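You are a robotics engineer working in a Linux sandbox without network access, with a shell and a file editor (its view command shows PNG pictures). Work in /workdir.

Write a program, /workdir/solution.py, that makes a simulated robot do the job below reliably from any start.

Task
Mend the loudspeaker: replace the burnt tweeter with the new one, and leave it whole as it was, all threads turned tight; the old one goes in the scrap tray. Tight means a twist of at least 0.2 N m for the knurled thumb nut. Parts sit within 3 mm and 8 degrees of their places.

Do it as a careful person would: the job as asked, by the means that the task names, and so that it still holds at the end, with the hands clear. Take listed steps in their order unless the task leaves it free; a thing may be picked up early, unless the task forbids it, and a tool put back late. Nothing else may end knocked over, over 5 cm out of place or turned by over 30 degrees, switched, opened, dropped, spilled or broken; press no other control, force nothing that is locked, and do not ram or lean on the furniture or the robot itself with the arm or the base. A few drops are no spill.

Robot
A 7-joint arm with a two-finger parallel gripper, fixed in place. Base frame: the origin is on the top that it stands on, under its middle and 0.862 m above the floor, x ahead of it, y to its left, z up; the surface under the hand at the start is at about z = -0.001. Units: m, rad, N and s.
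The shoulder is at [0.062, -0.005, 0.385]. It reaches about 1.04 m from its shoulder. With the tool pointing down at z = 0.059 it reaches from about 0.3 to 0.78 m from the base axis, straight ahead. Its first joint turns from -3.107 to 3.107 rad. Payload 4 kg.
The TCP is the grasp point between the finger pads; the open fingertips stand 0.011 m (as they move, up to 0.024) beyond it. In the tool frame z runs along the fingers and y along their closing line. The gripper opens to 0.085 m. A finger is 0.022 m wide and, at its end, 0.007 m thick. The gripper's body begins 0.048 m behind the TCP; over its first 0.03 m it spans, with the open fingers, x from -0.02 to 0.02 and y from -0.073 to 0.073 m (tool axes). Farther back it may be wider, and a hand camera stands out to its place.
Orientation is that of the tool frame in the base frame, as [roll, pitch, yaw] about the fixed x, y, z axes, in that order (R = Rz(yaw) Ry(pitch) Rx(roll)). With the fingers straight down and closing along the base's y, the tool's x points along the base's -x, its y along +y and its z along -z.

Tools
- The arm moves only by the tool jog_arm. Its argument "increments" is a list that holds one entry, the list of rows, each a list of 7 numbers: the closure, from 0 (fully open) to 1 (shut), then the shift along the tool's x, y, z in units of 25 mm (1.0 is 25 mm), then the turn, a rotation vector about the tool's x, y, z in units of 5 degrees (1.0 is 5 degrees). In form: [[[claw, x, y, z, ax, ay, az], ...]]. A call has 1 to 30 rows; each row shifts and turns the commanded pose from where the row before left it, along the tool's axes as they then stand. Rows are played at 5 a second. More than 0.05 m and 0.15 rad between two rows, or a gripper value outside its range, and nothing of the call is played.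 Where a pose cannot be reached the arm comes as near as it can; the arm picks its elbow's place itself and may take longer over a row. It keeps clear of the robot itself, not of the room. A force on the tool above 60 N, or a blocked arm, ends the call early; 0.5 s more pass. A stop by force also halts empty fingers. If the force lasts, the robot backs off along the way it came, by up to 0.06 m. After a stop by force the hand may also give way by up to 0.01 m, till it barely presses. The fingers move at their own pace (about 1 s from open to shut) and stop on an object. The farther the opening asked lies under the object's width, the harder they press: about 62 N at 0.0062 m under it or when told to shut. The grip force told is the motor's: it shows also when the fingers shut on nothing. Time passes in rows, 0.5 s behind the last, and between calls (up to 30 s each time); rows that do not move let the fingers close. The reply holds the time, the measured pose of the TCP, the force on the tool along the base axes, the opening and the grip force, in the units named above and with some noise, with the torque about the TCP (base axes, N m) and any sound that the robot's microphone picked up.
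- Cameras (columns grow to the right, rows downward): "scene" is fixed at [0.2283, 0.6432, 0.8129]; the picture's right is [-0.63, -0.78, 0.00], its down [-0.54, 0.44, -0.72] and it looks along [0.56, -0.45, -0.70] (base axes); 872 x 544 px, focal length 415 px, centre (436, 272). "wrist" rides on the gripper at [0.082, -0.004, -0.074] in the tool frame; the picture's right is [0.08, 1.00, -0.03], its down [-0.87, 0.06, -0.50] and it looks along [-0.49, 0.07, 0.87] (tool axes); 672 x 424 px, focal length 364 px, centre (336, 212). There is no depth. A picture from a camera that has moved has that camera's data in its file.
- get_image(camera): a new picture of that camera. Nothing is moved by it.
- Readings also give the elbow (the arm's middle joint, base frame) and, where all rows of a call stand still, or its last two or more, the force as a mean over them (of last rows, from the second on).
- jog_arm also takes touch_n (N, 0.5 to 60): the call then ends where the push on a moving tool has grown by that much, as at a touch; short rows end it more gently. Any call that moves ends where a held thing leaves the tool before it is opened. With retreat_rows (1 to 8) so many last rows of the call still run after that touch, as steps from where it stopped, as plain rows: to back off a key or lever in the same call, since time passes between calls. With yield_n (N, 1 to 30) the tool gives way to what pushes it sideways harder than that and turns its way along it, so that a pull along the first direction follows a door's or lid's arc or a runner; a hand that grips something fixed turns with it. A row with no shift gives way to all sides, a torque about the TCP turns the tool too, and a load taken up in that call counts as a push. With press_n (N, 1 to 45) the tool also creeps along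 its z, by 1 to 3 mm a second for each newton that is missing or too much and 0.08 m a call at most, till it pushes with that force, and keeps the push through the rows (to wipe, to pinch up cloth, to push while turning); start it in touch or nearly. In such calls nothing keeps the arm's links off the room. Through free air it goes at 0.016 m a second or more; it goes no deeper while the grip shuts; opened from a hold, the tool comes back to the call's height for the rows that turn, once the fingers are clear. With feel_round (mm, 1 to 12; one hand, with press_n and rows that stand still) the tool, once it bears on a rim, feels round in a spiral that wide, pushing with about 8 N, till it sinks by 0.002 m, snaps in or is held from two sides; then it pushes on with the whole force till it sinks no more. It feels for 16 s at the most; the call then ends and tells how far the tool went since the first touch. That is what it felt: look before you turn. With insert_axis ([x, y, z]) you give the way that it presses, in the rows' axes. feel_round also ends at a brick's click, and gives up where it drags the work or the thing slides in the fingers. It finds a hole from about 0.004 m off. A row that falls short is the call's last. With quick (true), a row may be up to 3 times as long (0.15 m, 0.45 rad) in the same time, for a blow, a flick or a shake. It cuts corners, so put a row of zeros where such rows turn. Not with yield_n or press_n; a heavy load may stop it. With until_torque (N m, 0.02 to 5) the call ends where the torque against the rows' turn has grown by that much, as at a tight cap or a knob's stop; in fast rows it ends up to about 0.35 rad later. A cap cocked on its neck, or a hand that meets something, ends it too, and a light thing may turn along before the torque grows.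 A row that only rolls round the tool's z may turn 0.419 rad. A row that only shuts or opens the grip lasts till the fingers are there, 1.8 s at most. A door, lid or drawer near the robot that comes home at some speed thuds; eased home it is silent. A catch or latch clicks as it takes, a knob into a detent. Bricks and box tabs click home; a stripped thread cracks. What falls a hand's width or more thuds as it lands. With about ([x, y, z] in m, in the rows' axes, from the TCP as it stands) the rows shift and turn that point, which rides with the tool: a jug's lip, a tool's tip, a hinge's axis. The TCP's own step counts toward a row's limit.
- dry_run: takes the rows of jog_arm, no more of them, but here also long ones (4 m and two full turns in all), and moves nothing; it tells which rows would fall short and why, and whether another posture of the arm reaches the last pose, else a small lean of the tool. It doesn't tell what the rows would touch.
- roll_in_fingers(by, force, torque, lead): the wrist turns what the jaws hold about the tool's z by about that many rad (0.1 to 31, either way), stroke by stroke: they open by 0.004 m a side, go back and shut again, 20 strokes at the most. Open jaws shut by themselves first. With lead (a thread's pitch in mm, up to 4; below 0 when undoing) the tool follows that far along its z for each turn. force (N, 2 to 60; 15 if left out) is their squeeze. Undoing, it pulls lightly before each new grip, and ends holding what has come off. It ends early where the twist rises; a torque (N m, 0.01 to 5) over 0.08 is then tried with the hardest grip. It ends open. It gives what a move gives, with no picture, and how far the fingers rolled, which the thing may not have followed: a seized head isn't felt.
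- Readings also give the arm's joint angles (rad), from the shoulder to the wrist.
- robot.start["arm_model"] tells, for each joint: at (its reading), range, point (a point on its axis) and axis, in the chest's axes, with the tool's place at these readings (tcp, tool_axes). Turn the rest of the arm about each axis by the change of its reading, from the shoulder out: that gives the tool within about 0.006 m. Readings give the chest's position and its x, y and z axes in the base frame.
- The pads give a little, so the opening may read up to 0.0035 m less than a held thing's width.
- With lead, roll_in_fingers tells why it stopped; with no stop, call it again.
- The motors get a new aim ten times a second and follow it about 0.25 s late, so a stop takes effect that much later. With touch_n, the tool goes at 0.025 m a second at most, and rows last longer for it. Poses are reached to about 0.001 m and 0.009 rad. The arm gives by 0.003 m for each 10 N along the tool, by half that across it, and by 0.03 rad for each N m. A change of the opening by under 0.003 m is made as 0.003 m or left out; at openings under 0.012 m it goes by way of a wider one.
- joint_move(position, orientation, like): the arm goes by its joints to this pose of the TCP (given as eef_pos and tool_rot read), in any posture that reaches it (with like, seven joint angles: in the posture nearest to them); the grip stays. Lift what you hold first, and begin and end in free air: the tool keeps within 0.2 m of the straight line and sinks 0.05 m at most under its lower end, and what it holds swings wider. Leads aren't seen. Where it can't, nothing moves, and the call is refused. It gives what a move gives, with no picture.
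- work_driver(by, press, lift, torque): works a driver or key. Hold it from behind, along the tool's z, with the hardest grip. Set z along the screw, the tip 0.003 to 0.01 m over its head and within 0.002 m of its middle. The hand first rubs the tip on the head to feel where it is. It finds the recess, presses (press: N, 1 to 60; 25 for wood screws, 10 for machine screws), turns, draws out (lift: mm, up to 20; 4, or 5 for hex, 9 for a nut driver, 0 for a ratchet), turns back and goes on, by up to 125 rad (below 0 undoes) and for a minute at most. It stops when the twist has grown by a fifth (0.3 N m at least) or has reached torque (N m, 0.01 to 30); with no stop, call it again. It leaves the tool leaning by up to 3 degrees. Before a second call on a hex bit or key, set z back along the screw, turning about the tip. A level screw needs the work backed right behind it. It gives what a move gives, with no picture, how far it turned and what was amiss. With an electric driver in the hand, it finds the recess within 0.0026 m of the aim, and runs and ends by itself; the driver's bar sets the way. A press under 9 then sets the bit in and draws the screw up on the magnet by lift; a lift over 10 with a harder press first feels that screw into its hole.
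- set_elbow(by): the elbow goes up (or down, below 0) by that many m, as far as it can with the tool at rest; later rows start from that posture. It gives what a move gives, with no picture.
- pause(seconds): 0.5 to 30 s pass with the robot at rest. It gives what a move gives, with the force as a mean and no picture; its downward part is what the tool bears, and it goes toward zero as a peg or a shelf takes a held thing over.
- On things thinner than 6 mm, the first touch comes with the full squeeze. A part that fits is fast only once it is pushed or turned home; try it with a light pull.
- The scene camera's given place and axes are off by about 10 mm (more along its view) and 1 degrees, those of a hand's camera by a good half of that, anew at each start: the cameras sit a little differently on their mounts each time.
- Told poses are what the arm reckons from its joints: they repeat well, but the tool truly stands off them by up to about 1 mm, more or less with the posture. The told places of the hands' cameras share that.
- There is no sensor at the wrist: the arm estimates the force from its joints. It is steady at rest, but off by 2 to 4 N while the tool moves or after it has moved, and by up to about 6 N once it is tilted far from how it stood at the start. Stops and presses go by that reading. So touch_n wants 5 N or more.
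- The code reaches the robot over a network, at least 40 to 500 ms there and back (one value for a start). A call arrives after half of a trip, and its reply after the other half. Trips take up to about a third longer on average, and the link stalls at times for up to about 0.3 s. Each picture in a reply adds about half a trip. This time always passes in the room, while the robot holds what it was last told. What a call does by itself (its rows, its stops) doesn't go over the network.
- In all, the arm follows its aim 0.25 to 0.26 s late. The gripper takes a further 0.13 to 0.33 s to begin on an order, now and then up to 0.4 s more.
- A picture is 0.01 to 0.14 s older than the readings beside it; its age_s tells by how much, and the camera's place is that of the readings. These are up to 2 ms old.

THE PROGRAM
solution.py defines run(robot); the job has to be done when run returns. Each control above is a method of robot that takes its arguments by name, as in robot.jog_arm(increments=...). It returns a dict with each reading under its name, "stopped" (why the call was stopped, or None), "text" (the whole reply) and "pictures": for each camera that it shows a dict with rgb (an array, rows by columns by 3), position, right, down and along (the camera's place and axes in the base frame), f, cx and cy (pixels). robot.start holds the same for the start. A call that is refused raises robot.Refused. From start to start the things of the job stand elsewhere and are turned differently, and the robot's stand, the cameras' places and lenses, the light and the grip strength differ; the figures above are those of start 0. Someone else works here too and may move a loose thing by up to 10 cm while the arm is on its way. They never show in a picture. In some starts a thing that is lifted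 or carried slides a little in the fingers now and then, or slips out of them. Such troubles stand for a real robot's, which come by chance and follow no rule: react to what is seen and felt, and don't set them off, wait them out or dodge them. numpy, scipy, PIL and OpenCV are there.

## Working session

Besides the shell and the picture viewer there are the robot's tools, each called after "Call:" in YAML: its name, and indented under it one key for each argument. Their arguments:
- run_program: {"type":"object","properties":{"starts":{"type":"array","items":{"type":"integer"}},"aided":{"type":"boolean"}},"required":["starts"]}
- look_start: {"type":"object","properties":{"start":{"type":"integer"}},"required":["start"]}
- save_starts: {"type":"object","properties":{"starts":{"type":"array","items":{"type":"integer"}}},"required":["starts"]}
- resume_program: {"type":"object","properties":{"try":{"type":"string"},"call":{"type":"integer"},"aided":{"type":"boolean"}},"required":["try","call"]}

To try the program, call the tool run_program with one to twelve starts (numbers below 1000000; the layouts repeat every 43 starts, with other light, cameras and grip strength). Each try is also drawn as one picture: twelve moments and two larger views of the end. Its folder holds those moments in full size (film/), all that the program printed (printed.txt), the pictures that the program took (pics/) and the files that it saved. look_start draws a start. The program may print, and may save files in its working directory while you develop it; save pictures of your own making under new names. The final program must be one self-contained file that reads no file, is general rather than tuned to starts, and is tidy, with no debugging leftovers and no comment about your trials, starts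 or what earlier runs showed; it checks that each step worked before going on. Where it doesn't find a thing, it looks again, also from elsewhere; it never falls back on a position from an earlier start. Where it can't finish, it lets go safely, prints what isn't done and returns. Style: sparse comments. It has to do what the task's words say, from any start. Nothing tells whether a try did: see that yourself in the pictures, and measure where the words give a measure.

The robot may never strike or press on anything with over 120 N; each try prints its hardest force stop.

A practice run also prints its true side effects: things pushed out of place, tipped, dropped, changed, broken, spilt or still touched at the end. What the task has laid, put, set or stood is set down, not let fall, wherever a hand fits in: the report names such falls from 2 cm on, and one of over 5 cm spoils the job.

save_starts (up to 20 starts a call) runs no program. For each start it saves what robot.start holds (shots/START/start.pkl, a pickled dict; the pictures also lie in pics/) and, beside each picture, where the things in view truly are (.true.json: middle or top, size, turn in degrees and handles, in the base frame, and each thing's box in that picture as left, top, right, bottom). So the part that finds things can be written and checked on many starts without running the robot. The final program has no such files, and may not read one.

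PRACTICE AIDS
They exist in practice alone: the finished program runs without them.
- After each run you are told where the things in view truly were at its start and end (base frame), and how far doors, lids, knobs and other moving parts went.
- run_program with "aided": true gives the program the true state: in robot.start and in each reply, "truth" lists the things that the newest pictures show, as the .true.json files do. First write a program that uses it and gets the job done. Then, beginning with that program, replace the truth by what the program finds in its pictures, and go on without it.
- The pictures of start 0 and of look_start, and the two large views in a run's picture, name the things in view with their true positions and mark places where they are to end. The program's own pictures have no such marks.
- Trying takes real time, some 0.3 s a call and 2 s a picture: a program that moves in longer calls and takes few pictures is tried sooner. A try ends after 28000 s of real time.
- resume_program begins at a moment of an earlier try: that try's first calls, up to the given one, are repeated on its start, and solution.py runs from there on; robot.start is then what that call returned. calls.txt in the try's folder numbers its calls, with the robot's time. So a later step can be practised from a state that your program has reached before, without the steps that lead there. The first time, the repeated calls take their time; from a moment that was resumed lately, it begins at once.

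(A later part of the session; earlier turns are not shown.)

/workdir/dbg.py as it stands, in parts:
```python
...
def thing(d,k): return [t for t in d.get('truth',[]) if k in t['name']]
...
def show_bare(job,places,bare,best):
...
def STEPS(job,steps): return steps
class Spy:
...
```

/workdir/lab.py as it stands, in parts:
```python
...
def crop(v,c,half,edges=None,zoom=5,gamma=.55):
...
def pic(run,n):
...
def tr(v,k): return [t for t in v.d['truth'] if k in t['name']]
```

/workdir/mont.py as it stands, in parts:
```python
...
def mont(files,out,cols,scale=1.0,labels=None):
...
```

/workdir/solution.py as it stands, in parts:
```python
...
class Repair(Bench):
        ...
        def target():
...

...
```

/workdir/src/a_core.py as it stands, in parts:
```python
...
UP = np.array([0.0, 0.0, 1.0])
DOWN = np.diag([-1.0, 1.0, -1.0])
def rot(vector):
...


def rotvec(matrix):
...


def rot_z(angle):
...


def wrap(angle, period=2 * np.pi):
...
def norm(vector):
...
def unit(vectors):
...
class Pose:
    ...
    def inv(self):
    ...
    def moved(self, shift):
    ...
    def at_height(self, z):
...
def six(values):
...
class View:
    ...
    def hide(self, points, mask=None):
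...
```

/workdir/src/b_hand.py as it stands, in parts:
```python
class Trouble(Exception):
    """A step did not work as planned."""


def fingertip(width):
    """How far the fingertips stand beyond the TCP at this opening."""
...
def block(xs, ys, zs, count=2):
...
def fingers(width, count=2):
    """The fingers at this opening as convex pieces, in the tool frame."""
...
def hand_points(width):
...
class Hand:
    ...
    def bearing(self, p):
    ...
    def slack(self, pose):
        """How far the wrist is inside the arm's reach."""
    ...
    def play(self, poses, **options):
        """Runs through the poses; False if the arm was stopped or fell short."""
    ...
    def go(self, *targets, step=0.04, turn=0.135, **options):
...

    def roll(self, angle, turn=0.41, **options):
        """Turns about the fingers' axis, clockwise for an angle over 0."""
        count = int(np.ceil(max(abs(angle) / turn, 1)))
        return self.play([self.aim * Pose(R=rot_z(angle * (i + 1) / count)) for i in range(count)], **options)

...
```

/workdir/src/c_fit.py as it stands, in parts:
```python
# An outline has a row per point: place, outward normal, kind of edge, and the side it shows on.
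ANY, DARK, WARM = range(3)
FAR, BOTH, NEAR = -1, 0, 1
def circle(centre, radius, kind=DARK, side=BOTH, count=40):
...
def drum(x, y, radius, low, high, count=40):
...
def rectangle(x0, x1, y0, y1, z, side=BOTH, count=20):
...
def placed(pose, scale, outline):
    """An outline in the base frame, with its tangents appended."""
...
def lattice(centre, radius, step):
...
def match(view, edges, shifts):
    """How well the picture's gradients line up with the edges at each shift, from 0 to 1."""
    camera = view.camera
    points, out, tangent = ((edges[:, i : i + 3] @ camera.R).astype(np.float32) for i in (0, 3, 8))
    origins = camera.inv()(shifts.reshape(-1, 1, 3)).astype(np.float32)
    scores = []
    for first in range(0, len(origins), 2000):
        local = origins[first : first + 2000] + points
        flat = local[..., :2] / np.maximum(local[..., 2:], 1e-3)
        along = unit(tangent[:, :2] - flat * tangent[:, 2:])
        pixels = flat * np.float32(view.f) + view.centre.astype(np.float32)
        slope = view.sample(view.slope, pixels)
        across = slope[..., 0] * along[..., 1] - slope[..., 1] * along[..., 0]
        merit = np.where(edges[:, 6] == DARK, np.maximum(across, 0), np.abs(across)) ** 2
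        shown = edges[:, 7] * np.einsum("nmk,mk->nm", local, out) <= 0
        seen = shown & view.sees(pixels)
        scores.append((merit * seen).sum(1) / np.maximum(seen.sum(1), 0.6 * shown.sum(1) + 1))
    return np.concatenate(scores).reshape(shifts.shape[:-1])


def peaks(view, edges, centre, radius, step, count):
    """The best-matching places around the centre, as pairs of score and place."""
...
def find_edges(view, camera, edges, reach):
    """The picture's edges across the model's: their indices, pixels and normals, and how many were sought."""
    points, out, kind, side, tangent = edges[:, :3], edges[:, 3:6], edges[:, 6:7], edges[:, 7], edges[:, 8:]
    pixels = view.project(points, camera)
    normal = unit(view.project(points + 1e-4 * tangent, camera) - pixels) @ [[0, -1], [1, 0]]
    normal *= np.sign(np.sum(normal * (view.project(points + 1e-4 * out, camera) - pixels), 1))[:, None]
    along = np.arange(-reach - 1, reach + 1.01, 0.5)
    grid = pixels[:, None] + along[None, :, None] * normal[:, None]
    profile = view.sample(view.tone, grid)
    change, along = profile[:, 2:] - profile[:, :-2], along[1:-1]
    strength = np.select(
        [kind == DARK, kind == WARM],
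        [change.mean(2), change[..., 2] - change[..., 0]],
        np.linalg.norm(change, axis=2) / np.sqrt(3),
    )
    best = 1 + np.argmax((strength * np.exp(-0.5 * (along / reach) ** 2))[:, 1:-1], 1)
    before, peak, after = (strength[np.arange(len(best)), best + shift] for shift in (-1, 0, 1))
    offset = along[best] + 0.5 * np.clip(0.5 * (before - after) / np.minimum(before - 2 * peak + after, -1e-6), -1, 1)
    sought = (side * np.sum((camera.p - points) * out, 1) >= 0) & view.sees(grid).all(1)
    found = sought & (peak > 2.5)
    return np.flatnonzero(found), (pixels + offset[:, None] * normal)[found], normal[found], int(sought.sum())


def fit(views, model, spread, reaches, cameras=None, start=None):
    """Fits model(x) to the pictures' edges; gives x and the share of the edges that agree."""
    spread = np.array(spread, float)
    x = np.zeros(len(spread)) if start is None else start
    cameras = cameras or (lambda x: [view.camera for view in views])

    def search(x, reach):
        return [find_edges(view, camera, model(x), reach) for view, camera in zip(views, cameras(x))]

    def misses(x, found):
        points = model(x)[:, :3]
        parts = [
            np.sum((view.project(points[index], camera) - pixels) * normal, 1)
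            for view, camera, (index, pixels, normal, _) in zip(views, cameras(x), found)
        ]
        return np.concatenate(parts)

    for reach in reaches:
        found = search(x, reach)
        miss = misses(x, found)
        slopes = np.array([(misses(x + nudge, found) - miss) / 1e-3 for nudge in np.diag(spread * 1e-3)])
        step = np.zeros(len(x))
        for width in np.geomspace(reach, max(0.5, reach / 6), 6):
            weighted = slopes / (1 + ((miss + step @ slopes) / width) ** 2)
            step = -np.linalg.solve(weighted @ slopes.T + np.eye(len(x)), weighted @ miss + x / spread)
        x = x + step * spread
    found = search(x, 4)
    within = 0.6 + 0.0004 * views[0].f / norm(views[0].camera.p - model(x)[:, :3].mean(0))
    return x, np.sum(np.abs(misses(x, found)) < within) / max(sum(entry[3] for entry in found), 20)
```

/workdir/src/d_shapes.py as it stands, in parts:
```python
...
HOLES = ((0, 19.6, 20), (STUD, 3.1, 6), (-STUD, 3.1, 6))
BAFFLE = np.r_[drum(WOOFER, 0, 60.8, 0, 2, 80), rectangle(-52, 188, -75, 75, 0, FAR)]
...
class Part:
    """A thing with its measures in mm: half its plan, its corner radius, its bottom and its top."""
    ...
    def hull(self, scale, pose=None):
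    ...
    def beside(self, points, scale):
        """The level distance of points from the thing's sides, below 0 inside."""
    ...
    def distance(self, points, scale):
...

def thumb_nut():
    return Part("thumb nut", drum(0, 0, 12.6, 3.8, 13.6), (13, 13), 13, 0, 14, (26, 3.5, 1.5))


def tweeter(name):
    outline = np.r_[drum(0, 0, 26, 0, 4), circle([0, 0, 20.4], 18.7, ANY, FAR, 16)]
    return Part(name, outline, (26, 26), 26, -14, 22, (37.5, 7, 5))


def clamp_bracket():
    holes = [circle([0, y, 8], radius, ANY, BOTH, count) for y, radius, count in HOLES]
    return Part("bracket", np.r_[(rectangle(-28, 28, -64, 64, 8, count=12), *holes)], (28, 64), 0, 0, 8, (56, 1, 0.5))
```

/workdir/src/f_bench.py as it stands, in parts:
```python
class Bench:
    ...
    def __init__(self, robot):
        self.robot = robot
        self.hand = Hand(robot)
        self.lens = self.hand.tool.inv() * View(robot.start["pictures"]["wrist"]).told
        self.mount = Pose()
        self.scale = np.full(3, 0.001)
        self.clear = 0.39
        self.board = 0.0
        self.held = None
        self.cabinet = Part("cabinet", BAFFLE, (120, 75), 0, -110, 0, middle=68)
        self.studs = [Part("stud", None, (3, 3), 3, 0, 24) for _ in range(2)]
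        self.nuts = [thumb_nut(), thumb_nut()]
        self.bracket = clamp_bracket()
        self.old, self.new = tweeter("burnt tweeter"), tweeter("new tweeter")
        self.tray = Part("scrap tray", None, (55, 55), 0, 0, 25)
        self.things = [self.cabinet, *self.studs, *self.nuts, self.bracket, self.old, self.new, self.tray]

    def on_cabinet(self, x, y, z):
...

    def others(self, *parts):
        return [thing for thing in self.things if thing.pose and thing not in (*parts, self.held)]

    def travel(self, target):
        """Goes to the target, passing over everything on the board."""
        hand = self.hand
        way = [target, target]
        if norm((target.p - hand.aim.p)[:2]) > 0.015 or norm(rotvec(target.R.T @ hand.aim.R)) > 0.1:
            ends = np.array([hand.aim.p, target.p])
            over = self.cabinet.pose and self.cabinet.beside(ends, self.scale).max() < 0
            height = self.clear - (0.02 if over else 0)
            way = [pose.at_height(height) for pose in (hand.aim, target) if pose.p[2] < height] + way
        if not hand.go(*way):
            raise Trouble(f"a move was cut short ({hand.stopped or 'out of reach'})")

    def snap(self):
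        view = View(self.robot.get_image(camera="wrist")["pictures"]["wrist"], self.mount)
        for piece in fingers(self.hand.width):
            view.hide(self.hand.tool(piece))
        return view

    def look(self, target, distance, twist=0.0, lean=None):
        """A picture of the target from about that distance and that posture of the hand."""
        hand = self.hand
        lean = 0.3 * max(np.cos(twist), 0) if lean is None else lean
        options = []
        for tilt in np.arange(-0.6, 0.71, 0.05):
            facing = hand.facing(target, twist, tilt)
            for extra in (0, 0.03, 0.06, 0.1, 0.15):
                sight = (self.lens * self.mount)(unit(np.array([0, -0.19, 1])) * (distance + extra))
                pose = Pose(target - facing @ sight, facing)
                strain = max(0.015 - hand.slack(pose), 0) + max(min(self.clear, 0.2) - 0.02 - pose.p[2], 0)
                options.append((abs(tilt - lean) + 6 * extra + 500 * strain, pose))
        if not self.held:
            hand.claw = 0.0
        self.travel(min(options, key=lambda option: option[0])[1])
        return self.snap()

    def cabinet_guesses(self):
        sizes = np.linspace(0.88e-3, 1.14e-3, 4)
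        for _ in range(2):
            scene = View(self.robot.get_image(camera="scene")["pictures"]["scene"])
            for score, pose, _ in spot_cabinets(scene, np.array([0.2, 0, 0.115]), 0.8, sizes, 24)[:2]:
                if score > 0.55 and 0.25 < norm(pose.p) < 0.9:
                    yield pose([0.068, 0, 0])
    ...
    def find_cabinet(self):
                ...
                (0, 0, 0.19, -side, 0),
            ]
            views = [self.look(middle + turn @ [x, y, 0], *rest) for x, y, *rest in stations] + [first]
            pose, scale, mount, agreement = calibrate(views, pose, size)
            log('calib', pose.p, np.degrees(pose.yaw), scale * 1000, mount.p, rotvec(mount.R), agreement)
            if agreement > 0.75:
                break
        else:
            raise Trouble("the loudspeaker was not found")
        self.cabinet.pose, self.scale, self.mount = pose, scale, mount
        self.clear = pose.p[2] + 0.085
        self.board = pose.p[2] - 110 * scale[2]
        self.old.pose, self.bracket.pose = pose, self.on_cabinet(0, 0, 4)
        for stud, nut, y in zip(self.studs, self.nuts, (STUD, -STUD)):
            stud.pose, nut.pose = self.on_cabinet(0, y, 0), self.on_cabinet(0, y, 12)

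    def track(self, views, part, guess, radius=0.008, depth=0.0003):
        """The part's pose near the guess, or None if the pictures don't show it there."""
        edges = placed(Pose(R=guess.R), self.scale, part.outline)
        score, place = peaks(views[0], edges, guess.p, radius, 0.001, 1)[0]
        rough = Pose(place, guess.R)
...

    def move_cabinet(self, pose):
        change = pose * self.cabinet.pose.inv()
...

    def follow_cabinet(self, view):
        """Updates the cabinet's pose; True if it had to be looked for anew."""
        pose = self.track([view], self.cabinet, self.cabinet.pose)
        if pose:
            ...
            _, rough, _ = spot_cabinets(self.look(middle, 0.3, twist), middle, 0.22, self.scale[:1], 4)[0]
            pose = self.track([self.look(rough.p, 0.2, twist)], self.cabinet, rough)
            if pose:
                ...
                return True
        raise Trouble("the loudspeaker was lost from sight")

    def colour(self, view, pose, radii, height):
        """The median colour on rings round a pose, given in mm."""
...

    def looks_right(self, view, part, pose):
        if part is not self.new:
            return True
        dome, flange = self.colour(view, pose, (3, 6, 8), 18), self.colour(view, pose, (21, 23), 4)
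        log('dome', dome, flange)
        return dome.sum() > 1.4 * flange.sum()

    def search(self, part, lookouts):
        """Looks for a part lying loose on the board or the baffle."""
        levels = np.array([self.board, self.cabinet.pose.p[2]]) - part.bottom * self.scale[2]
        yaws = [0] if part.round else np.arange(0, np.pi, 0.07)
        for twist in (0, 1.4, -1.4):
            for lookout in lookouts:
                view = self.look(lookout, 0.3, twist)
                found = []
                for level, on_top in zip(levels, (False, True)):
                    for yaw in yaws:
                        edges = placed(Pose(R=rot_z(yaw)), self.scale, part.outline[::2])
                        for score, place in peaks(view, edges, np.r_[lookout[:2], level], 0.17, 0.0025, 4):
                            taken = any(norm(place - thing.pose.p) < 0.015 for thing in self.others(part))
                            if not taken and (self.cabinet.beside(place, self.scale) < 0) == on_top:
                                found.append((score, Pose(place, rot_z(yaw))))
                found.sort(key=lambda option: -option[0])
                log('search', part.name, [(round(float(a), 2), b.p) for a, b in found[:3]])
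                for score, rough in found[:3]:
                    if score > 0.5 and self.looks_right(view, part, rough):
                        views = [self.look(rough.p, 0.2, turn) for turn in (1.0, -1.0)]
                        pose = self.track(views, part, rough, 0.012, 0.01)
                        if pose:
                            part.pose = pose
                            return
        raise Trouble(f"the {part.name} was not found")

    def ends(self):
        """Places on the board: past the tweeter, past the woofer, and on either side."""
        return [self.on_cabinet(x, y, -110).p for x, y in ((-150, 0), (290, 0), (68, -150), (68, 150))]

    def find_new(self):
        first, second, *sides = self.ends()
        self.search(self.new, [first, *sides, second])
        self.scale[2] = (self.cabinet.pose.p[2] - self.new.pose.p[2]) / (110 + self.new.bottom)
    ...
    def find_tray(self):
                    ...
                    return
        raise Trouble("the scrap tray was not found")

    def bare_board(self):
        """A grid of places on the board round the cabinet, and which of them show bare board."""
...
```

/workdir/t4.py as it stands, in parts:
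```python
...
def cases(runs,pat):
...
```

```bash
cd /workdir && cp -r src src_v1 && python3 - <<'E'
import re
p='src/d_shapes.py';s=open(p).read()
s=s[:s.index('def thumb_nut')]+'''def thumb_nut():
    return Part("thumb nut", drum(0, 0, 12.6, 3.8, 13.6), (13, 13), 13, 0, 14, (26, 3.5, 1.5))


def tweeter(name, rim, dome):
    outline = np.r_[circle([0, 0, 1.5], 25.9, ANY, NEAR), circle([0, 0, 21.3], 18.9, rim), dome]
    return Part(name, outline, (26, 26), 26, -14, 22, (37.5, 7, 5))


def burnt_tweeter():
    return tweeter("burnt tweeter", WARM, circle([0, 0, 15.6], 12.5, ANY, count=12))


def new_tweeter():
    return tweeter("new tweeter", ANY, circle([0, 0, 17.3], 11.5, LIGHT))


def clamp_bracket():
    holes = [circle([x, 0, 8], radius, ANY, BOTH, count) for x, radius, count in HOLES]
    return Part("bracket", np.r_[(rectangle(-64, 64, -28, 28, 8, count=12), *holes)], (64, 28), 0, 0, 8, (56, 1, 0.5))
'''
open(p,'w').write(s)
p='src/c_fit.py';s=open(p).read()
s=s.replace("ANY, DARK, WARM = range(3)","ANY, DARK, LIGHT, WARM = range(4)")
s=s.replace("""        merit = np.where(edges[:, 6] == DARK, np.maximum(across, 0), np.abs(across)) ** 2
""","""        merit = across**2 * (edges[:, 6] != np.where(across > 0, LIGHT, DARK))
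""")
s=s.replace("""        [kind == DARK, kind == WARM],
        [change.mean(2), change[..., 2] - change[..., 0]],""","""        [kind == DARK, kind == LIGHT, kind == WARM],
        [change.mean(2), -change.mean(2), change[..., 2] - change[..., 0]],""")
s=s.replace("within = 0.6 + 0.0004 *","within = 0.6 + 0.0005 *")
open(p,'w').write(s)
p='src/b_hand.py';s=open(p).read()
s=s[:s.index('    def roll(')]+'''    def roll(self, angle, turn=0.41, sink=0.0, **options):
        """Turns about the fingers' axis, clockwise for an angle over 0."""
        count = int(np.ceil(max(abs(angle) / turn, 1)))
        angles = angle * np.arange(0 if sink else 1, count + 1) / count
        return self.play([self.aim * Pose(sink * UP, rot_z(part)) for part in angles], **options)

    def jaws(self, opening):
        self.claw = float(np.clip(1 - opening / 0.085, 0, 1))
        self.play([self.aim])

    def rest(self):
        self.play([self.aim] * 2)
        return self.force

    def feel_round(self):
        """Feels for a hole under the held thing; if there is none, the hand rises again."""
        if self.play([self.aim] * 3, press_n=8, feel_round=3):
            # The press has shifted the controller's aim, which shows only in free air.
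            self.go(self.aim.moved(0.035 * UP), step=0.01)
            self.rest()
            self.aim = self.tool
'''
open(p,'w').write(s)
p='src/f_bench.py';s=open(p).read()
s=s.replace('''self.old, self.new = tweeter("burnt tweeter"), tweeter("new tweeter")''','''self.old, self.new = burnt_tweeter(), new_tweeter()''')
s=s.replace('''        self.held = None
        self.cabinet''','''        self.board_colour = None
        self.held = None
        self.grip = None
        self.cabinet''')
s=s.replace('''            raise Trouble(f"a move was cut short ({hand.stopped or 'out of reach'})")
''','''            raise Trouble(f"a move was cut short ({hand.stopped or 'out of reach'})")
        if norm(hand.tool.p - target.p) > 0.003:
            log('RESYNC', hand.tool.p - target.p)
            hand.aim = hand.tool
            hand.go(target)
''')
s=s.replace('''            view.hide(self.hand.tool(piece))
        return view
''','''            view.hide(self.hand.tool(piece))
        if self.held:
            self.check_grip(view)
            view.hide(self.held.hull(self.scale * 1.08, self.hand.tool * self.grip.inv()))
        return view

    def holding(self, part):
        return abs(self.hand.width - part.width * self.scale[0]) < 0.004

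    def check_grip(self, view):
        """Notes how the held part sits, should it have slid in the fingers."""
        part, tool = self.held, self.hand.tool
        if not self.holding(part):
            raise Trouble(f"the {part.name} slipped out")
        expected = tool * self.grip.inv()
        turns = [expected.R @ rot([0, pitch, 0]) for pitch in np.arange(-0.36, 0.37, 0.12)]
        places = expected(lattice(0, 0.01, 0.001)[..., [0, 2, 1]])
        spread = [0.001, 0.001, 0.001, 0.005, 0.02, 0.01]
        _, before = self.best_fit([view], part, [expected.R], expected.p, np.multiply(spread, 0.3))
        pose, after = self.best_fit([view], part, turns, places, np.multiply(spread, 3))
        slide = expected.inv() * pose
        log('inhand', part.name, slide.p * 1000, np.degrees(rotvec(slide.R)), '%.2f %.2f' % (before, after), err(self, part, expected))
        if after > max(before + 0.1, 0.6):
            log('SLID')
            self.grip = pose.inv() * tool
''')
a=s.index('    def track(');b=s.index('    def move_cabinet')
s=s[:a]+'''    def best_fit(self, views, part, turns, places, spread):
        """The turn and place that suit the pictures best, refined, and the share of the outline that agrees."""
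        places, options = np.reshape(places, (-1, 3)), []
        for turn in turns:
            edges = placed(Pose(R=turn), self.scale, part.outline)
            scores = sum(match(view, edges, places) for view in views)
            options.append((scores.max(), Pose(places[scores.argmax()], turn)))
        rough = max(options, key=lambda option: option[0])[1]
        x, agreement = fit(views, lambda x: placed(rough * six(x), self.scale, part.outline), spread, (6, 4, 3, 2))
        return rough * six(x), agreement

    def track(self, view, part, guess):
        """The part's pose near the guess, or None if the picture doesn't show it there."""
        spread = [0.003, 0.003, 1e-5, 1e-6, 1e-6, 1e-6 if part.round else 0.03]
        turns = [rot_z(yaw) @ guess.R for yaw in ([0] if part.round else np.arange(-0.06, 0.07, 0.03))]
        pose, agreement = self.best_fit([self.screened(view, guess)], part, turns, lattice(guess.p, 0.008, 0.001), spread)
        log('track', part.name, 'moved', (pose.p - guess.p) * 1000, np.degrees(wrap(pose.yaw - guess.yaw)).round(2), 'q %.2f' % agreement, err(self, part, pose))
        return pose if agreement > 0.65 else None

    def screened(self, view, pose):
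        """The view without what the baffle hides of a thing at that pose."""
        if pose.p[2] < self.cabinet.pose.p[2] - 0.03:
            view.hide(self.cabinet.pose(block((-54, 190), (-77, 77), (0, 0)) * self.scale))
        return view

'''+s[b:]
s=s.replace("self.track([view], self.cabinet","self.track(view, self.cabinet").replace("self.track([self.look(rough.p, 0.2, twist)], self.cabinet","self.track(self.look(rough.p, 0.2, twist), self.cabinet")
s=s.replace('raise Trouble("the loudspeaker was lost from sight")','raise Lost("the loudspeaker was lost from sight")').replace('raise Trouble("the scrap tray was not found")','raise Lost("the scrap tray was not found")').replace('raise Trouble("the loudspeaker was not found")','raise Lost("the loudspeaker was not found")')
a=s.index('    def looks_right(');b=s.index('    def ends(')
s=s[:a]+'''    def looks_right(self, view, part, pose):
        """Tells the tweeters apart: the new one has a bright dome, the burnt one a scorched rim."""
        dome, flange = self.colour(view, pose, (3, 6, 8), 18), self.colour(view, pose, (21, 23), 4)
        horn = self.colour(view, pose, (14, 16), 18)
        if part is self.new:
            log('dome', dome, flange, horn)
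            return dome.sum() > 1.4 * max(flange.sum(), horn.sum())
        return part is not self.old or dome.sum() < 1.8 * horn.sum()

    def examine(self, part, rough):
        """The pose of a part that lies about there, maybe tilted, from three sides; None if it is not there."""
        spine = np.clip(self.cabinet.pose.inv()(rough.p)[0], 0.02, 0.11)
        away = unit((rough.p - self.cabinet.pose([spine, 1e-4, 0])) * [1, 1, 0])
        stations = np.array([[0.02, 0.055], [0.02, -0.055], [0.055, 0]]) @ [away, np.cross(UP, away)]
        views = [self.screened(self.look(rough.p + station, 0.21), rough) for station in stations]
        places = [lattice(rough.p + UP * height, 0.018, 0.0015) for height in np.arange(-0.009, 0.03, 0.003)]
        pose, agreement = self.best_fit(views, part, [rough.R], places, [0.003, 0.003, 0.005, 1e-6, 1e-6, 0.05])
        log('examine', part.name, (pose.p - rough.p) * 1000, 'q %.2f' % agreement, err(self, part, pose))
        if 0.35 < agreement < 0.88:
            axes = circle(0, 1, count=10)[:, :3]
            turns = [rot(axis * tilt) @ pose.R for tilt in (0.1, 0.25, 0.4, 0.6) for axis in axes]
            places = [lattice(pose.p + UP * height, 0.006, 0.0015) for height in np.arange(-0.006, 0.007, 0.003)]
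            tilted, better = self.best_fit(views, part, turns, places, [0.003, 0.003, 0.005, 0.2, 0.2, 0.05])
            log('tilted', part.name, np.degrees(tilted.tilt), 'q %.2f' % better, err(self, part, tilted))
            if better > agreement + 0.08:
                pose, agreement = tilted, better
        return pose if agreement > 0.68 and self.looks_right(views[-1], part, pose) else None

    def sightings(self, view, part, lookout):
        """Where the picture may show the part, on the board or on the baffle, the likeliest first."""
        levels = np.array([self.board, self.cabinet.pose.p[2]]) - part.bottom * self.scale[2]
        found = []
        for level, side in zip(levels, (1, -1)):
            for yaw in [0] if part.round else np.arange(0, np.pi, 0.07):
                edges = placed(Pose(R=rot_z(yaw)), self.scale, part.outline[::2])
                for score, place in peaks(view, edges, np.r_[lookout[:2], level], 0.17, 0.0025, 4):
                    if score > 0.45 and side * self.cabinet.beside(place, self.scale) > 0:
                        found.append((score, Pose(place, rot_z(yaw))))
        found.sort(key=lambda option: -option[0])
        log('sightings', part.name, *[x for a, b in found[:3] for x in (round(float(a), 2), b.p)])
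        return [pose for _, pose in found if self.looks_right(view, part, pose)]

    def search(self, part, lookouts):
        twins = [thing.pose.p for thing in self.others(part) if thing.name == part.name]
        for twist in (0, 1.4, -1.4):
            known = list(twins)
            for lookout in lookouts:
                tries = 0
                for rough in self.sightings(self.look(lookout, 0.3, twist), part, lookout):
                    if tries < 2 and all(norm((rough.p - place)[:2]) > 0.018 for place in known):
                        pose = self.examine(part, rough)
                        if pose and all(norm(pose.p - place) > 0.01 for place in twins):
                            part.pose = pose
                            return
                        known.append(rough.p)
                        tries += 1
        raise Lost(f"the {part.name} was not found")

'''+s[b:]
open(p,'w').write(s)
p='src/b_hand.py';s=open(p).read()
s=s.replace('''    """A step did not work as planned."""
''','''    """A step did not work as planned, and may be tried again."""


class Lost(Exception):
    """A thing was looked for everywhere, in vain."""
''')
open(p,'w').write(s)
E
cat > src/g_job.py <<'E'


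SWEEP = 2.5
# A nut's bottom stands this many mm over the baffle when tight and when just free, some THREAD rad apart.
NUT_SEATED, NUT_LOOSE, THREAD = 12.3, 15.4, 36


class Repair(Bench):
    def __init__(self, robot):
        super().__init__(robot)
        self.turned = [THREAD, THREAD]

    def grasp(self, part, lean=0.0):
        """The tool's pose on a part whose x axis lies along the pads."""
        dip = 0.011 * abs(np.sin(lean))
        height = max(part.tips * self.scale[2], part.ledge * self.scale[2] + dip + 0.0008)
        facing = rot([0, -lean, 0]) @ rot_z(np.pi) @ DOWN
        return Pose(UP * height - facing[:, 2] * fingertip(part.width * self.scale[0]), facing)

    def opening(self, part, play=0.014):
        return min(part.width * self.scale[0] + play, 0.085)

    def awkwardness(self, tool, points, obstacles):
        hand = self.hand
        cost = 0.02 * abs(hand.twist(tool)) + 5 * max(abs(hand.twist(tool)) - 2.2, 0)
        cost += 300 * sum(max(0.012 - hand.slack(pose), 0) for pose in (tool, tool.at_height(self.clear)))
        places = tool(points)
        margin = np.where(points[:, 2] > -0.02, 0.005, 0.015)
        gaps = [places[:, 2] - self.board, *(thing.distance(places, self.scale) for thing in obstacles)]
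        return cost + 200 * sum(max(np.max(margin - gap), 0) for gap in gaps)

    def stance(self, part, pose, grip):
        """The handiest way round to hold the part at this pose: its cost, and the turn about the part's axis."""
        headings = np.arange(0, 2 * np.pi, 0.1 if part.round else np.pi)
        obstacles = self.others(part)
        if self.tray.beside(pose.p, self.scale) < 0:
            obstacles.remove(self.tray)
        points = hand_points(self.opening(part))
        turns = [Pose(R=rot_z(heading)) for heading in headings]
        options = [(self.awkwardness(pose * turn * grip, points, obstacles), turn) for turn in turns]
        return min(options, key=lambda option: option[0])

    def plan_grip(self, part, target):
        """The grip that leans least, of those that suit both ends of the way."""
        best = (np.inf, None)
        for lean in sorted(np.arange(-0.6, 0.61, 0.1), key=abs):
            cost = abs(lean) * (1 if part in (self.old, self.new) else 10)
            if cost < best[0]:
                grip = self.grasp(part, lean)
                cost += sum(self.stance(part, pose, grip)[0] for pose in (part.pose, target))
                best = min(best, (cost, grip), key=lambda option: option[0])
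        log('grip', part.name, best[0], 'lean', np.arcsin(best[1].R[0, 2]))
        return best[1]

    def creep(self, target, within, force):
        """Goes down toward the target by touch; True if it came within that height of it."""
        for _ in range(3):
            height = self.hand.tool.p[2]
            self.hand.go(target, step=0.002, touch_n=force)
            if self.hand.tool.p[2] - target.p[2] < within:
                return True
            if height - self.hand.tool.p[2] < 0.001:
                break
        return False

    def close_on(self, part, tool):
        hand = self.hand
        hand.jaws(self.opening(part))
        hand.go(tool.moved(0.024 * UP))
        if not self.creep(tool, 0.002, 8):
            raise Trouble(f"the fingers met something at the {part.name}")
        hand.jaws(0)
        if not self.holding(part):
            raise Trouble(f"the fingers missed the {part.name}")

    def find_again(self, part):
        self.follow_cabinet(self.look(self.cabinet.pose.p, 0.2))
        self.search(part, [part.pose.p, *sorted(self.ends(), key=lambda place: norm(place - part.pose.p))])

    def pick(self, part, target):
        """Lifts the part, unless it is found at target() already."""
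        for _ in range(3):
            grip = self.plan_grip(part, target())
            turn = self.stance(part, part.pose, grip)[1]
            self.hand.claw = 0.3 if part.round and self.cabinet.beside(part.pose.p, self.scale) > 0 else 0.0
            self.travel((part.pose * turn * grip).moved(0.045 * UP))
            pose = self.track(self.snap(), part, part.pose)
            if pose:
                part.pose = pose
                if norm(pose.p - target().p) > 0.0025 or pose.tilt > 0.05:
                    self.close_on(part, pose * turn * grip)
                    self.lift(part, pose * turn)
                return
            self.find_again(part)
        raise Trouble(f"the {part.name} does not stay in place")

    def lift(self, part, frame):
        hand = self.hand
        offset = hand.tool.inv()(frame.p)
        self.grip = Pose(hand.tool(offset * [1, 0, 1]), frame.R).inv() * hand.tool
        if not hand.go(hand.aim.moved(0.026 * UP), step=0.004, touch_n=12) or not self.holding(part):
            raise Trouble(f"the {part.name} did not come up")
        self.held = part

    def put(self, target, rim):
        """Sets the held part down at target(), which lies by so many mm under a rim that it has to pass."""
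        hand, part = self.hand, self.held
        fitted = self.cabinet.beside(target().p, self.scale) < 0
        for _ in range(4):
            grip = self.grip
            turn = self.stance(part, target(), grip)[1]
            self.travel((target() * turn * grip).moved(0.032 * UP))
            view = self.snap()
            if self.grip is grip and not (fitted and self.follow_cabinet(view)):
                break
        else:
            raise Trouble(f"the {part.name} could not be lined up")
        tool = target() * turn * grip
        hand.go(tool.moved((rim * self.scale[2] + 0.006) * UP))
        if not self.creep(tool.moved(-0.006 * UP), 0.009, 5) and fitted and rim and self.holding(part):
            hand.feel_round()
        log('put', part.name, (hand.tool.p - tool.p) * 1000)
        if hand.tool.p[2] - tool.p[2] > (0.003 if fitted and rim else 0.005) or not self.holding(part):
            raise Trouble(f"the {part.name} did not go down into place")
        part.pose = Pose([*(hand.tool * grip.inv()).p[:2], target().p[2]], target().R)

    def let_go(self):
        hand, part = self.hand, self.held
        hand.jaws(self.opening(part))
        self.held = None
        hand.go(hand.aim.moved(0.045 * UP), step=0.01)
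        pose = self.track(self.snap(), part, part.pose)
        if not pose or norm(pose.p - part.pose.p) > 0.004:
            raise Trouble(f"the {part.name} is not where it was set down")

    def carry(self, part, target, rim=0):
        if not self.held:
            self.pick(part, target)
        if self.held:
            self.put(target, rim)
            self.let_go()

    def back_off(self):
        hand = self.hand
        if not (self.held and self.holding(self.held)):
            self.held = None
            hand.jaws(min(hand.width + 0.01, 0.085))
        hand.go(hand.aim.at_height(max(hand.aim.p[2], self.clear)), step=0.01)

    def give_up(self):
        """Sets down what is held where it was taken from, and leaves the hand clear."""
        hand = self.hand
        self.back_off()
        if self.held:
            part, self.held = self.held, None
            tool = part.pose * self.stance(part, part.pose, self.grip)[1] * self.grip
            hand.go(tool.at_height(hand.aim.p[2]))
            hand.go(tool.moved(-0.005 * UP), step=0.003, touch_n=6)
            self.back_off()

    def persist(self, action, *arguments):
        for _ in range(7):
            try:
                return action(*arguments)
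            except Trouble as trouble:
                log('TROUBLE', trouble)
                self.back_off()
        return action(*arguments)

    def on_stud(self, index):
        """Where a nut sits on its stud, by how far it has been turned on."""
        height = np.interp(self.turned[index], (0, THREAD), (NUT_LOOSE, NUT_SEATED))
        return self.studs[index].pose.moved(UP * height * self.scale[2])

    def at_nut(self, index, twist):
        place = self.on_stud(index).p + self.grasp(self.nuts[index]).p
        return Pose(place, self.hand.facing(place, twist))

    def take_nut(self, index, near):
        """Grips a nut on its stud, the fingers clear of the tweeter and the wrist near that twist."""
        for _ in range(3):
            across = self.cabinet.pose.yaw + np.pi / 2 - self.hand.bearing(self.on_stud(index).p)
            twist = near + wrap(across - near, np.pi)
            self.hand.claw = 0.3
            self.travel(self.at_nut(index, twist).moved(0.04 * UP))
            if not self.follow_cabinet(self.snap()):
                self.nuts[index].pose = self.on_stud(index)
                return self.close_on(self.nuts[index], self.at_nut(index, twist))
        raise Trouble("the loudspeaker does not stay in place")

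    def wind_back(self, index, twist):
        hand = self.hand
        hand.jaws(self.opening(self.nuts[index], 0.007))
        hand.go(self.at_nut(index, hand.twist()))
        hand.roll(hand.twist() - twist)

    def pinch(self, index):
        self.hand.jaws(0)
        if not self.holding(self.nuts[index]):
            raise Trouble("the thumb nut is not between the fingers")

    def turn_nut(self, index, angle, **options):
        twist = self.hand.twist()
        free = self.hand.roll(angle, **options)
        self.turned[index] = max(self.turned[index] + twist - self.hand.twist(), 0.1)
        self.nuts[index].pose = self.on_stud(index)
        return free

    def leave_nut(self, index):
        self.hand.jaws(self.opening(self.nuts[index], 0.007))
        self.hand.go(self.hand.aim.moved(0.03 * UP), step=0.015)

    def comes_free(self):
        """Tries the gripped nut with a light pull."""
        hand = self.hand
        start, force, height = hand.aim, hand.rest()[2], hand.tool.p[2]
        hand.go(start.moved(0.0035 * UP), step=0.002)
        pull, lag = force - hand.rest()[2], height + 0.0035 - hand.tool.p[2]
        log('pull', pull, lag)
        hand.go(start)
        return pull + lag / 0.0004 < 4.5

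    def unscrew(self, index):
        hand, nut = self.hand, self.nuts[index]
        self.take_nut(index, -0.8)
        for _ in range(14):
            self.turn_nut(index, hand.twist() - SWEEP)
            if self.turned[index] < 1 and self.comes_free():
                self.turned[index] = 0
                return self.lift(nut, hand.tool * self.grasp(nut).inv())
            self.wind_back(index, -SWEEP)
            self.pinch(index)
        raise Trouble("a thumb nut does not come off")

    def take_nut_off(self, index):
        if self.turned[index]:
            self.unscrew(index)
        self.carry(self.nuts[index], lambda: self.on_cabinet(52, 55 - 110 * index, 0))

    def bracket_spot(self):
        places, bare = self.bare_board()
        grip = self.grasp(self.bracket)
        options = []
        for yaw in self.cabinet.pose.yaw + np.arange(0, np.pi, np.pi / 12):
            reach = np.abs(lattice(0, 0.09, 0.003) @ rot_z(yaw))[..., :2] - self.bracket.half * self.scale[0]
            footprint = (reach.max(-1) < 0.006).astype(np.float32)
            cover = cv2.filter2D(np.float32(bare), -1, footprint / footprint.sum(), borderType=cv2.BORDER_CONSTANT)
            for row, column in 3 * np.argwhere(cover[::3, ::3] > 0.8):
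                cost = 20 * (1 - cover[row, column]) + norm(places[row, column] - self.cabinet.pose.p)
                options.append((cost, Pose(places[row, column], rot_z(yaw))))
        best = (9, None)
        for cost, pose in sorted(options, key=lambda option: option[0]):
            if cost < best[0]:
                total = cost + self.stance(self.bracket, pose, grip)[0]
                best = min(best, (total, pose), key=lambda option: option[0])
        show_bare(self, places, bare, best)
        if not best[1]:
            raise Trouble("there is no room to lay the bracket down")
        return best[1]

    def take_bracket_off(self):
        spot = self.bracket_spot()
        self.carry(self.bracket, lambda: spot)

    def in_tray(self):
        return self.tray.pose.moved(UP * (0.004 - self.old.bottom * self.scale[2]))

    def scrap_old(self):
        self.find_tray()
        self.carry(self.old, self.in_tray, 20)
        self.find_tray()
        if self.tray.beside(self.old.pose.p, self.scale) > -0.025:
            raise Trouble("the burnt tweeter is not in the tray")

    def fit_new(self):
        self.carry(self.new, lambda: self.on_cabinet(0, 0, 0), 14)

    def fit_bracket(self):
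        self.carry(self.bracket, self.bracket_seat, 20)

    def run_down(self, index, until):
        """Turns the gripped nut on till it has made that angle, or comes to bear."""
        hand = self.hand
        while self.turned[index] < until:
            if hand.twist() < -1:
                self.wind_back(index, SWEEP)
                self.pinch(index)
            pace = 0.41 if self.turned[index] < 24 else 0.22
            if not self.turn_nut(index, hand.twist() + SWEEP, turn=pace, sink=0.0008, until_torque=0.5):
                return

    def start_nut(self, index):
        if not self.turned[index]:
            self.carry(self.nuts[index], lambda: self.on_stud(index), 8)
        self.take_nut(index, 0.8)
        self.run_down(index, 27)
        self.leave_nut(index)

    def tighten(self, index):
        """Turns a nut on by a stroke or two, the last of it by feel; gives the twist that it then stands."""
        hand = self.hand
        self.take_nut(index, 0.8)
        self.run_down(index, max(self.turned[index] + 3, 30))
        self.wind_back(index, max(hand.twist(), 0))
        idle, twists = [], []
        for _ in range(4):
            hand.roll(0.07)
            idle.append(hand.torque[2])
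        self.pinch(index)
        while len(twists) < 6 or len(twists) < 20 and 0.15 < np.median(twists[-6:]) < 0.55:
            self.turn_nut(index, 0.07)
            twists.append(hand.torque[2] - np.median(idle))
        log('twist', index, self.turned[index], np.array(twists), np.array(idle), np.median(twists[-6:]))
        self.leave_nut(index)
        return np.median(twists[-6:])

    def tighten_nuts(self):
        """The bracket rocks on the tweeter, so the nuts are drawn up in turns."""
        tight = 0
        for visit in range(16):
            tight = tight + 1 if self.persist(self.tighten, visit % 2) >= 0.28 else 0
            if tight == 3:
                return
        raise Trouble("the thumb nuts do not come tight")

    def inspect(self):
        for twist in (0, 1.2, -1.2):
            view = self.look(self.cabinet.pose.p, 0.2, twist)
            if self.follow_cabinet(view):
                continue
            seats = (self.bracket_seat(), self.on_stud(0), self.on_stud(1))
            poses = [self.track(view, part, seat) for part, seat in zip((self.bracket, *self.nuts), seats)]
            in_place = all(pose and norm(pose.p - seat.p) < 0.003 for pose, seat in zip(poses, seats))
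            if in_place and self.looks_right(view, self.new, self.cabinet.pose):
                return
        raise Trouble("the loudspeaker does not look whole")


def run(robot):
    robot = Spy(robot)
    job = Repair(robot)
    robot.job = job
    steps = [
        ("finding the loudspeaker", job.persist, job.find_cabinet),
        ("finding the new tweeter", job.persist, job.find_new),
        ("finding the scrap tray", job.persist, job.find_tray),
        ("taking the first thumb nut off", job.persist, job.take_nut_off, 0),
        ("taking the second thumb nut off", job.persist, job.take_nut_off, 1),
        ("taking the bracket off", job.persist, job.take_bracket_off),
        ("putting the burnt tweeter in the tray", job.persist, job.scrap_old),
        ("fitting the new tweeter", job.persist, job.fit_new),
        ("fitting the bracket", job.persist, job.fit_bracket),
        ("fitting the first thumb nut", job.persist, job.start_nut, 0),
        ("fitting the second thumb nut", job.persist, job.start_nut, 1),
        ("tightening the thumb nuts", job.tighten_nuts),
        ("the last check", job.inspect),
    ]
    steps = STEPS(job, steps)
    for number, (_, step, *arguments) in enumerate(steps):
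        try:
            log('STEP', _)
            step(*arguments)
        except (Trouble, Lost, robot.Refused) as trouble:
            job.give_up()
            print(f"Stopped: {trouble}. Not done: {', '.join(name for name, *_ in steps[number:])}.")
            return
    print("The new tweeter is fitted, the thumb nuts are tight, and the burnt tweeter is in the tray.")
E
python3 - <<'E'
p='/workdir/src/f_bench.py';s=open(p).read()
s=s.replace("self.old.pose, self.bracket.pose = pose, self.on_cabinet(0, 0, 4)","self.old.pose, self.bracket.pose = pose, self.bracket_seat()")
s=s.replace('''    def others(self''','''    def bracket_seat(self):
        return self.on_cabinet(0, 0, 4) * Pose(R=rot_z(np.pi / 2))

    def others(self''')
open(p,'w').write(s)
E
cat >> lab.py <<'E'
LOG=[]
def log(*a): LOG.append(a)
def err(*a): return ''
def bench(v):
    b=Repair.__new__(Repair);class_=type('H',(),{});b.hand=class_();b.hand.tool=v.tool;b.hand.width=v.width
    j=v.job;b.scale=j['scale'];b.board=j['board'];b.clear=j['clear']
    b.cabinet = Part("cabinet", BAFFLE, (120, 75), 0, -110, 0, middle=68)
    b.studs = [Part("stud", None, (3, 3), 3, 0, 24) for _ in range(2)];b.nuts = [thumb_nut(), thumb_nut()];b.bracket = clamp_bracket()
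    b.old, b.new = burnt_tweeter(), new_tweeter();b.tray = Part("scrap tray", None, j['tray'], 0, 0, 25)
    b.things = [b.cabinet, *b.studs, *b.nuts, b.bracket, b.old, b.new, b.tray]
    for t,p in zip(b.things,j['poses']): t.pose=p and Pose(*p)
    b.held=b.things[j['held']] if j['held'] else None;b.grip=j['grip'] and Pose(*j['grip']);b.board_colour=j['colour']
    return b
E
cat > t5.py <<'E'
from t4 import *
import time
R90=Pose(R=rot_z(np.pi/2))
for r,n in cases(['016_start0','016_start5','016_start23'],'inhand')[:42]:
    v=pic(r,n);b=bench(v);g=b.grip;t0=time.time();b.check_grip(v);a=LOG[-1] if LOG[-1][0]=='inhand' else LOG[-2]
    # fake slide
    b.grip=Pose([.003,0,.002],rot([0,.12,0]))*g;g2=b.grip;b.check_grip(v);e=g*b.grip.inv()
    c=LOG[-1] if LOG[-1][0]=='inhand' else LOG[-2]
    print(r[4:],n,a[1][:5],a[2].round(1),a[3].round(1),a[4],'| fake:',c[4],b.grip is not g2,(e.p*1000).round(1),np.degrees(rotvec(e.R))[1].round(1),'%.2f'%(time.time()-t0))
E
python3 t5.py
```

```text
start0 81 thumb [-1.2  0.2 -1.2] [-0.   4.9 -0. ] 1.00 1.00 | fake: 0.62 1.00 True [-0.1  0.2 -0.5] 1.2 0.05
start0 83 thumb [-0.  -0.2 -0.1] [ 0.   0.9 -0. ] 1.00 1.00 | fake: 0.66 1.00 True [-0.2 -0.2 -0.3] 1.2 0.05
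start0 144 thumb [ 0.2  0.2 -0.7] [ 0.   0.2 -0. ] 1.00 1.00 | fake: 0.57 1.00 True [ 0.4  0.2 -0.4] -0.3 0.05
start0 146 thumb [ 0.5  0.3 -0.7] [ 0.   0.7 -0. ] 1.00 1.00 | fake: 0.70 1.00 True [-0.8  0.3 -1.7] 4.6 0.05
start0 163 brack [-0.7  0.2 -1.1] [-0.1  0.1  0.3] 0.95 0.99 | fake: 0.36 0.99 True [-0.7  0.2 -1.1] 0.1 0.05
start0 165 brack [-1.1  0.5 -1.1] [-0.   0.2  0.4] 0.96 0.97 | fake: 0.23 0.97 True [-1.1  0.5 -1.1] 0.2 0.05
start0 178 burnt [ 0.6  0.3 -1.6] [-0.2 -1.7 -0. ] 0.90 0.88 | fake: 0.42 0.88 True [ 0.6  0.3 -1.6] -1.7 0.06
start0 182 burnt [-0.1 -0.  -4.7] [-0.3 -2.9 -0. ] 0.74 0.71 | fake: 0.33 0.69 True [-0.  -0.1 -4.7] -3.2 0.06
start0 205 new t [ 0.7  0.3 -0.3] [ 0.1  0.2 -0. ] 0.88 0.89 | fake: 0.67 0.89 True [ 0.7  0.3 -0.2] 0.2 0.07
start0 207 new t [ 0.7  0.4 -0. ] [ 0.2  0.2 -0. ] 0.84 0.88 | fake: 0.61 0.88 True [ 0.7  0.4 -0.1] 0.2 0.07
start0 217 new t [ 0.4  0.5 -0.6] [ 0.2  0.4 -0. ] 0.88 0.86 | fake: 0.69 0.86 True [ 0.4  0.5 -0.5] 0.4 0.07
start0 223 new t [ 0.4  0.2 -0.4] [ 0.2  0.4 -0. ] 0.85 0.85 | fake: 0.63 0.85 True [ 0.4  0.2 -0.4] 0.3 0.07
start0 240 brack [-0.5  0.2  0.2] [-0.   0.1  0.1] 0.97 0.97 | fake: 0.14 0.97 True [-0.5  0.2  0.2] 0.1 0.05
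start0 242 brack [-0.3  0.2  0.2] [-0.1  0.   0.2] 0.99 0.99 | fake: 0.26 0.99 True [-0.3  0.2  0.2] 0.0 0.05
start0 255 thumb [0.5 0.2 0.5] [ 0.1  0.6 -0. ] 1.00 1.00 | fake: 0.69 1.00 True [0.5 0.2 0.5] 0.6 0.05
start0 257 thumb [-4.3  0.2 -1.5] [ 0.  19.5 -0. ] 1.00 0.96 | fake: 0.52 1.00 True [-1.1  0.  -0.2] 4.5 0.05
start0 300 thumb [1.3 0.2 1.4] [ 0.  -0.1  0. ] 1.00 1.00 | fake: 0.63 1.00 True [1.3 0.2 1.4] -0.1 0.05
start0 302 thumb [1.6 0.3 1.3] [ 0.  -0.3  0. ] 1.00 1.00 | fake: 0.73 1.00 True [-0.3  0.2 -0.2] 3.9 0.05
start5 81 thumb [-3.5  0.2 -3.4] [-0.   4.5  0. ] 1.00 1.00 | fake: 0.63 1.00 True [-3.4  0.2 -3.4] 4.3 0.05
start5 83 thumb [-2.9  0.2 -3.1] [0.  4.6 0. ] 1.00 1.00 | fake: 0.52 1.00 True [-3.2  0.1 -3.3] 5.1 0.05
start5 144 thumb [-2.5  0.4 -3. ] [ 0.   5.1 -0. ] 1.00 1.00 | fake: 0.44 1.00 True [-0.7  0.4 -1.7] 0.6 0.05
start5 146 thumb [-0.8 -0.  -1.5] [ 0.   0.3 -0. ] 1.00 1.00 | fake: 0.48 1.00 True [-1.  -0.  -1.6] 0.5 0.05
start5 163 brack [-0.8  0.4 -1.4] [-0.2  0.6  0. ] 0.94 0.96 | fake: 0.27 0.96 True [-0.8  0.4 -1.4] 0.6 0.05
start5 165 brack [-0.4  0.  -0.7] [-0.1  0.3 -0.1] 0.98 0.98 | fake: 0.31 0.98 True [-0.4  0.  -0.7] 0.3 0.05
start5 197 burnt [ 0.4  0.3 -0.5] [-0.1  1.2  0. ] 0.93 0.89 | fake: 0.22 0.91 True [ 0.4  0.3 -0.6] 1.1 0.05
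start5 201 burnt [ 0.3 -0.4 -2.5] [-0.   0.9  0. ] 0.67 0.64 | fake: 0.25 0.68 True [ 0.3 -0.4 -2.2] 0.8 0.05
start5 214 new t [0.5 0.6 0.6] [ 0.2  0.7 -0. ] 0.93 0.90 | fake: 0.65 0.90 True [0.5 0.6 0.6] 0.7 0.07
start5 216 new t [ 0.1 -0.2  0.9] [-0.2  0.9  0. ] 0.93 0.94 | fake: 0.48 0.93 True [ 0.1 -0.2  0.9] 0.9 0.07
start5 231 new t [-0.3  0.3 -2.2] [-0.3  0.9  0. ] 0.80 0.81 | fake: 0.65 0.82 True [-0.3  0.4 -2.3] 1.0 0.07
start5 233 new t [-0.5  0.1 -2. ] [-0.2  1.   0. ] 0.85 0.83 | fake: 0.68 0.84 True [-0.5  0.1 -2. ] 0.9 0.06
start5 246 brack [0.6 0.4 1.3] [-0.1  0.2 -0.2] 0.98 1.00 | fake: 0.22 1.00 True [0.7 0.4 1.3] 0.2 0.05
start5 248 brack [0.3 0.3 1.3] [-0.   0.2 -0.2] 0.94 0.96 | fake: 0.21 0.96 True [0.2 0.3 1.3] 0.3 0.05
start5 261 thumb [-0.3 -0.  -0.4] [ 0.   0.2 -0. ] 1.00 1.00 | fake: 0.52 1.00 True [-2.6  0.1 -2.1] 5.2 0.05
start5 263 thumb [-0.2  0.1 -0.4] [-0.  -0.6 -0. ] 1.00 1.00 | fake: 0.52 1.00 True [-0.1  0.1 -0.3] -0.8 0.05
start5 302 thumb [-0.7  0.1 -1. ] [ 0.   0.6 -0. ] 1.00 1.00 | fake: 0.50 1.00 True [-0.9  0.1 -1.1] 0.6 0.05
start5 304 thumb [0.7 0.3 0.2] [ 0.  -3.7 -0. ] 1.00 1.00 | fake: 0.54 1.00 True [1.  0.3 0.5] -4.3 0.05
start23 90 thumb [-1.9 -0.7 -2.3] [-0.   4.6 -0. ] 1.00 1.00 | fake: 0.52 1.00 True [-2.  -0.7 -2.4] 4.7 0.05
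start23 92 thumb [-2.3 -0.2 -2.3] [-0.   4.8  0. ] 1.00 1.00 | fake: 0.45 1.00 True [-2.2 -0.2 -2.2] 4.6 0.05
start23 171 thumb [ 1.2 -0.2  0.9] [-0.  -4.6  0. ] 0.75 0.75 | fake: 0.31 0.74 True [ 4.2 -0.2  4. ] -10.1 0.05
start23 173 thumb [-4.3 -0.2 -1.9] [-0.1 20.2  0. ] 0.96 0.93 | fake: 0.48 0.97 True [-1.6 -0.4 -1.3] 4.2 0.05
start23 179 thumb [-4.5 -0.1 -2. ] [-0.1 20.1  0. ] 0.96 0.93 | fake: 0.48 0.93 True [-3.8 -0.3 -2.8] 10.8 0.05
start23 185 thumb [-1.6 -0.5 -1.5] [ 0.   3.6 -0. ] 0.96 0.96 | fake: 0.50 0.93 True [-3.6 -0.5 -2.8] 10.7 0.05
```

```bash
cd /workdir && cat src/*.py dbg.py > solution.py && python3 - <<'E'
from lab import *
ims=[];L=[]
for r,n in [('016_start0',83),('016_start0',257),('016_start5',81),('016_start5',263),('016_start23',92),('016_start23',171),('016_start5',296),('016_start5',322)]:
    v=pic(r,n);c=min((np.array(t['centre']) for t in tr(v,'knurl')),key=lambda c:norm(c-v.tool.p))
    half=v.f*0.022/norm(v.camera.p-c)
    ims.append(crop(v,c,half,None,150/half,.45));L.append(n)
mont(ims,'v.png',4,labels=L)
E
```

```text
(no output)
```

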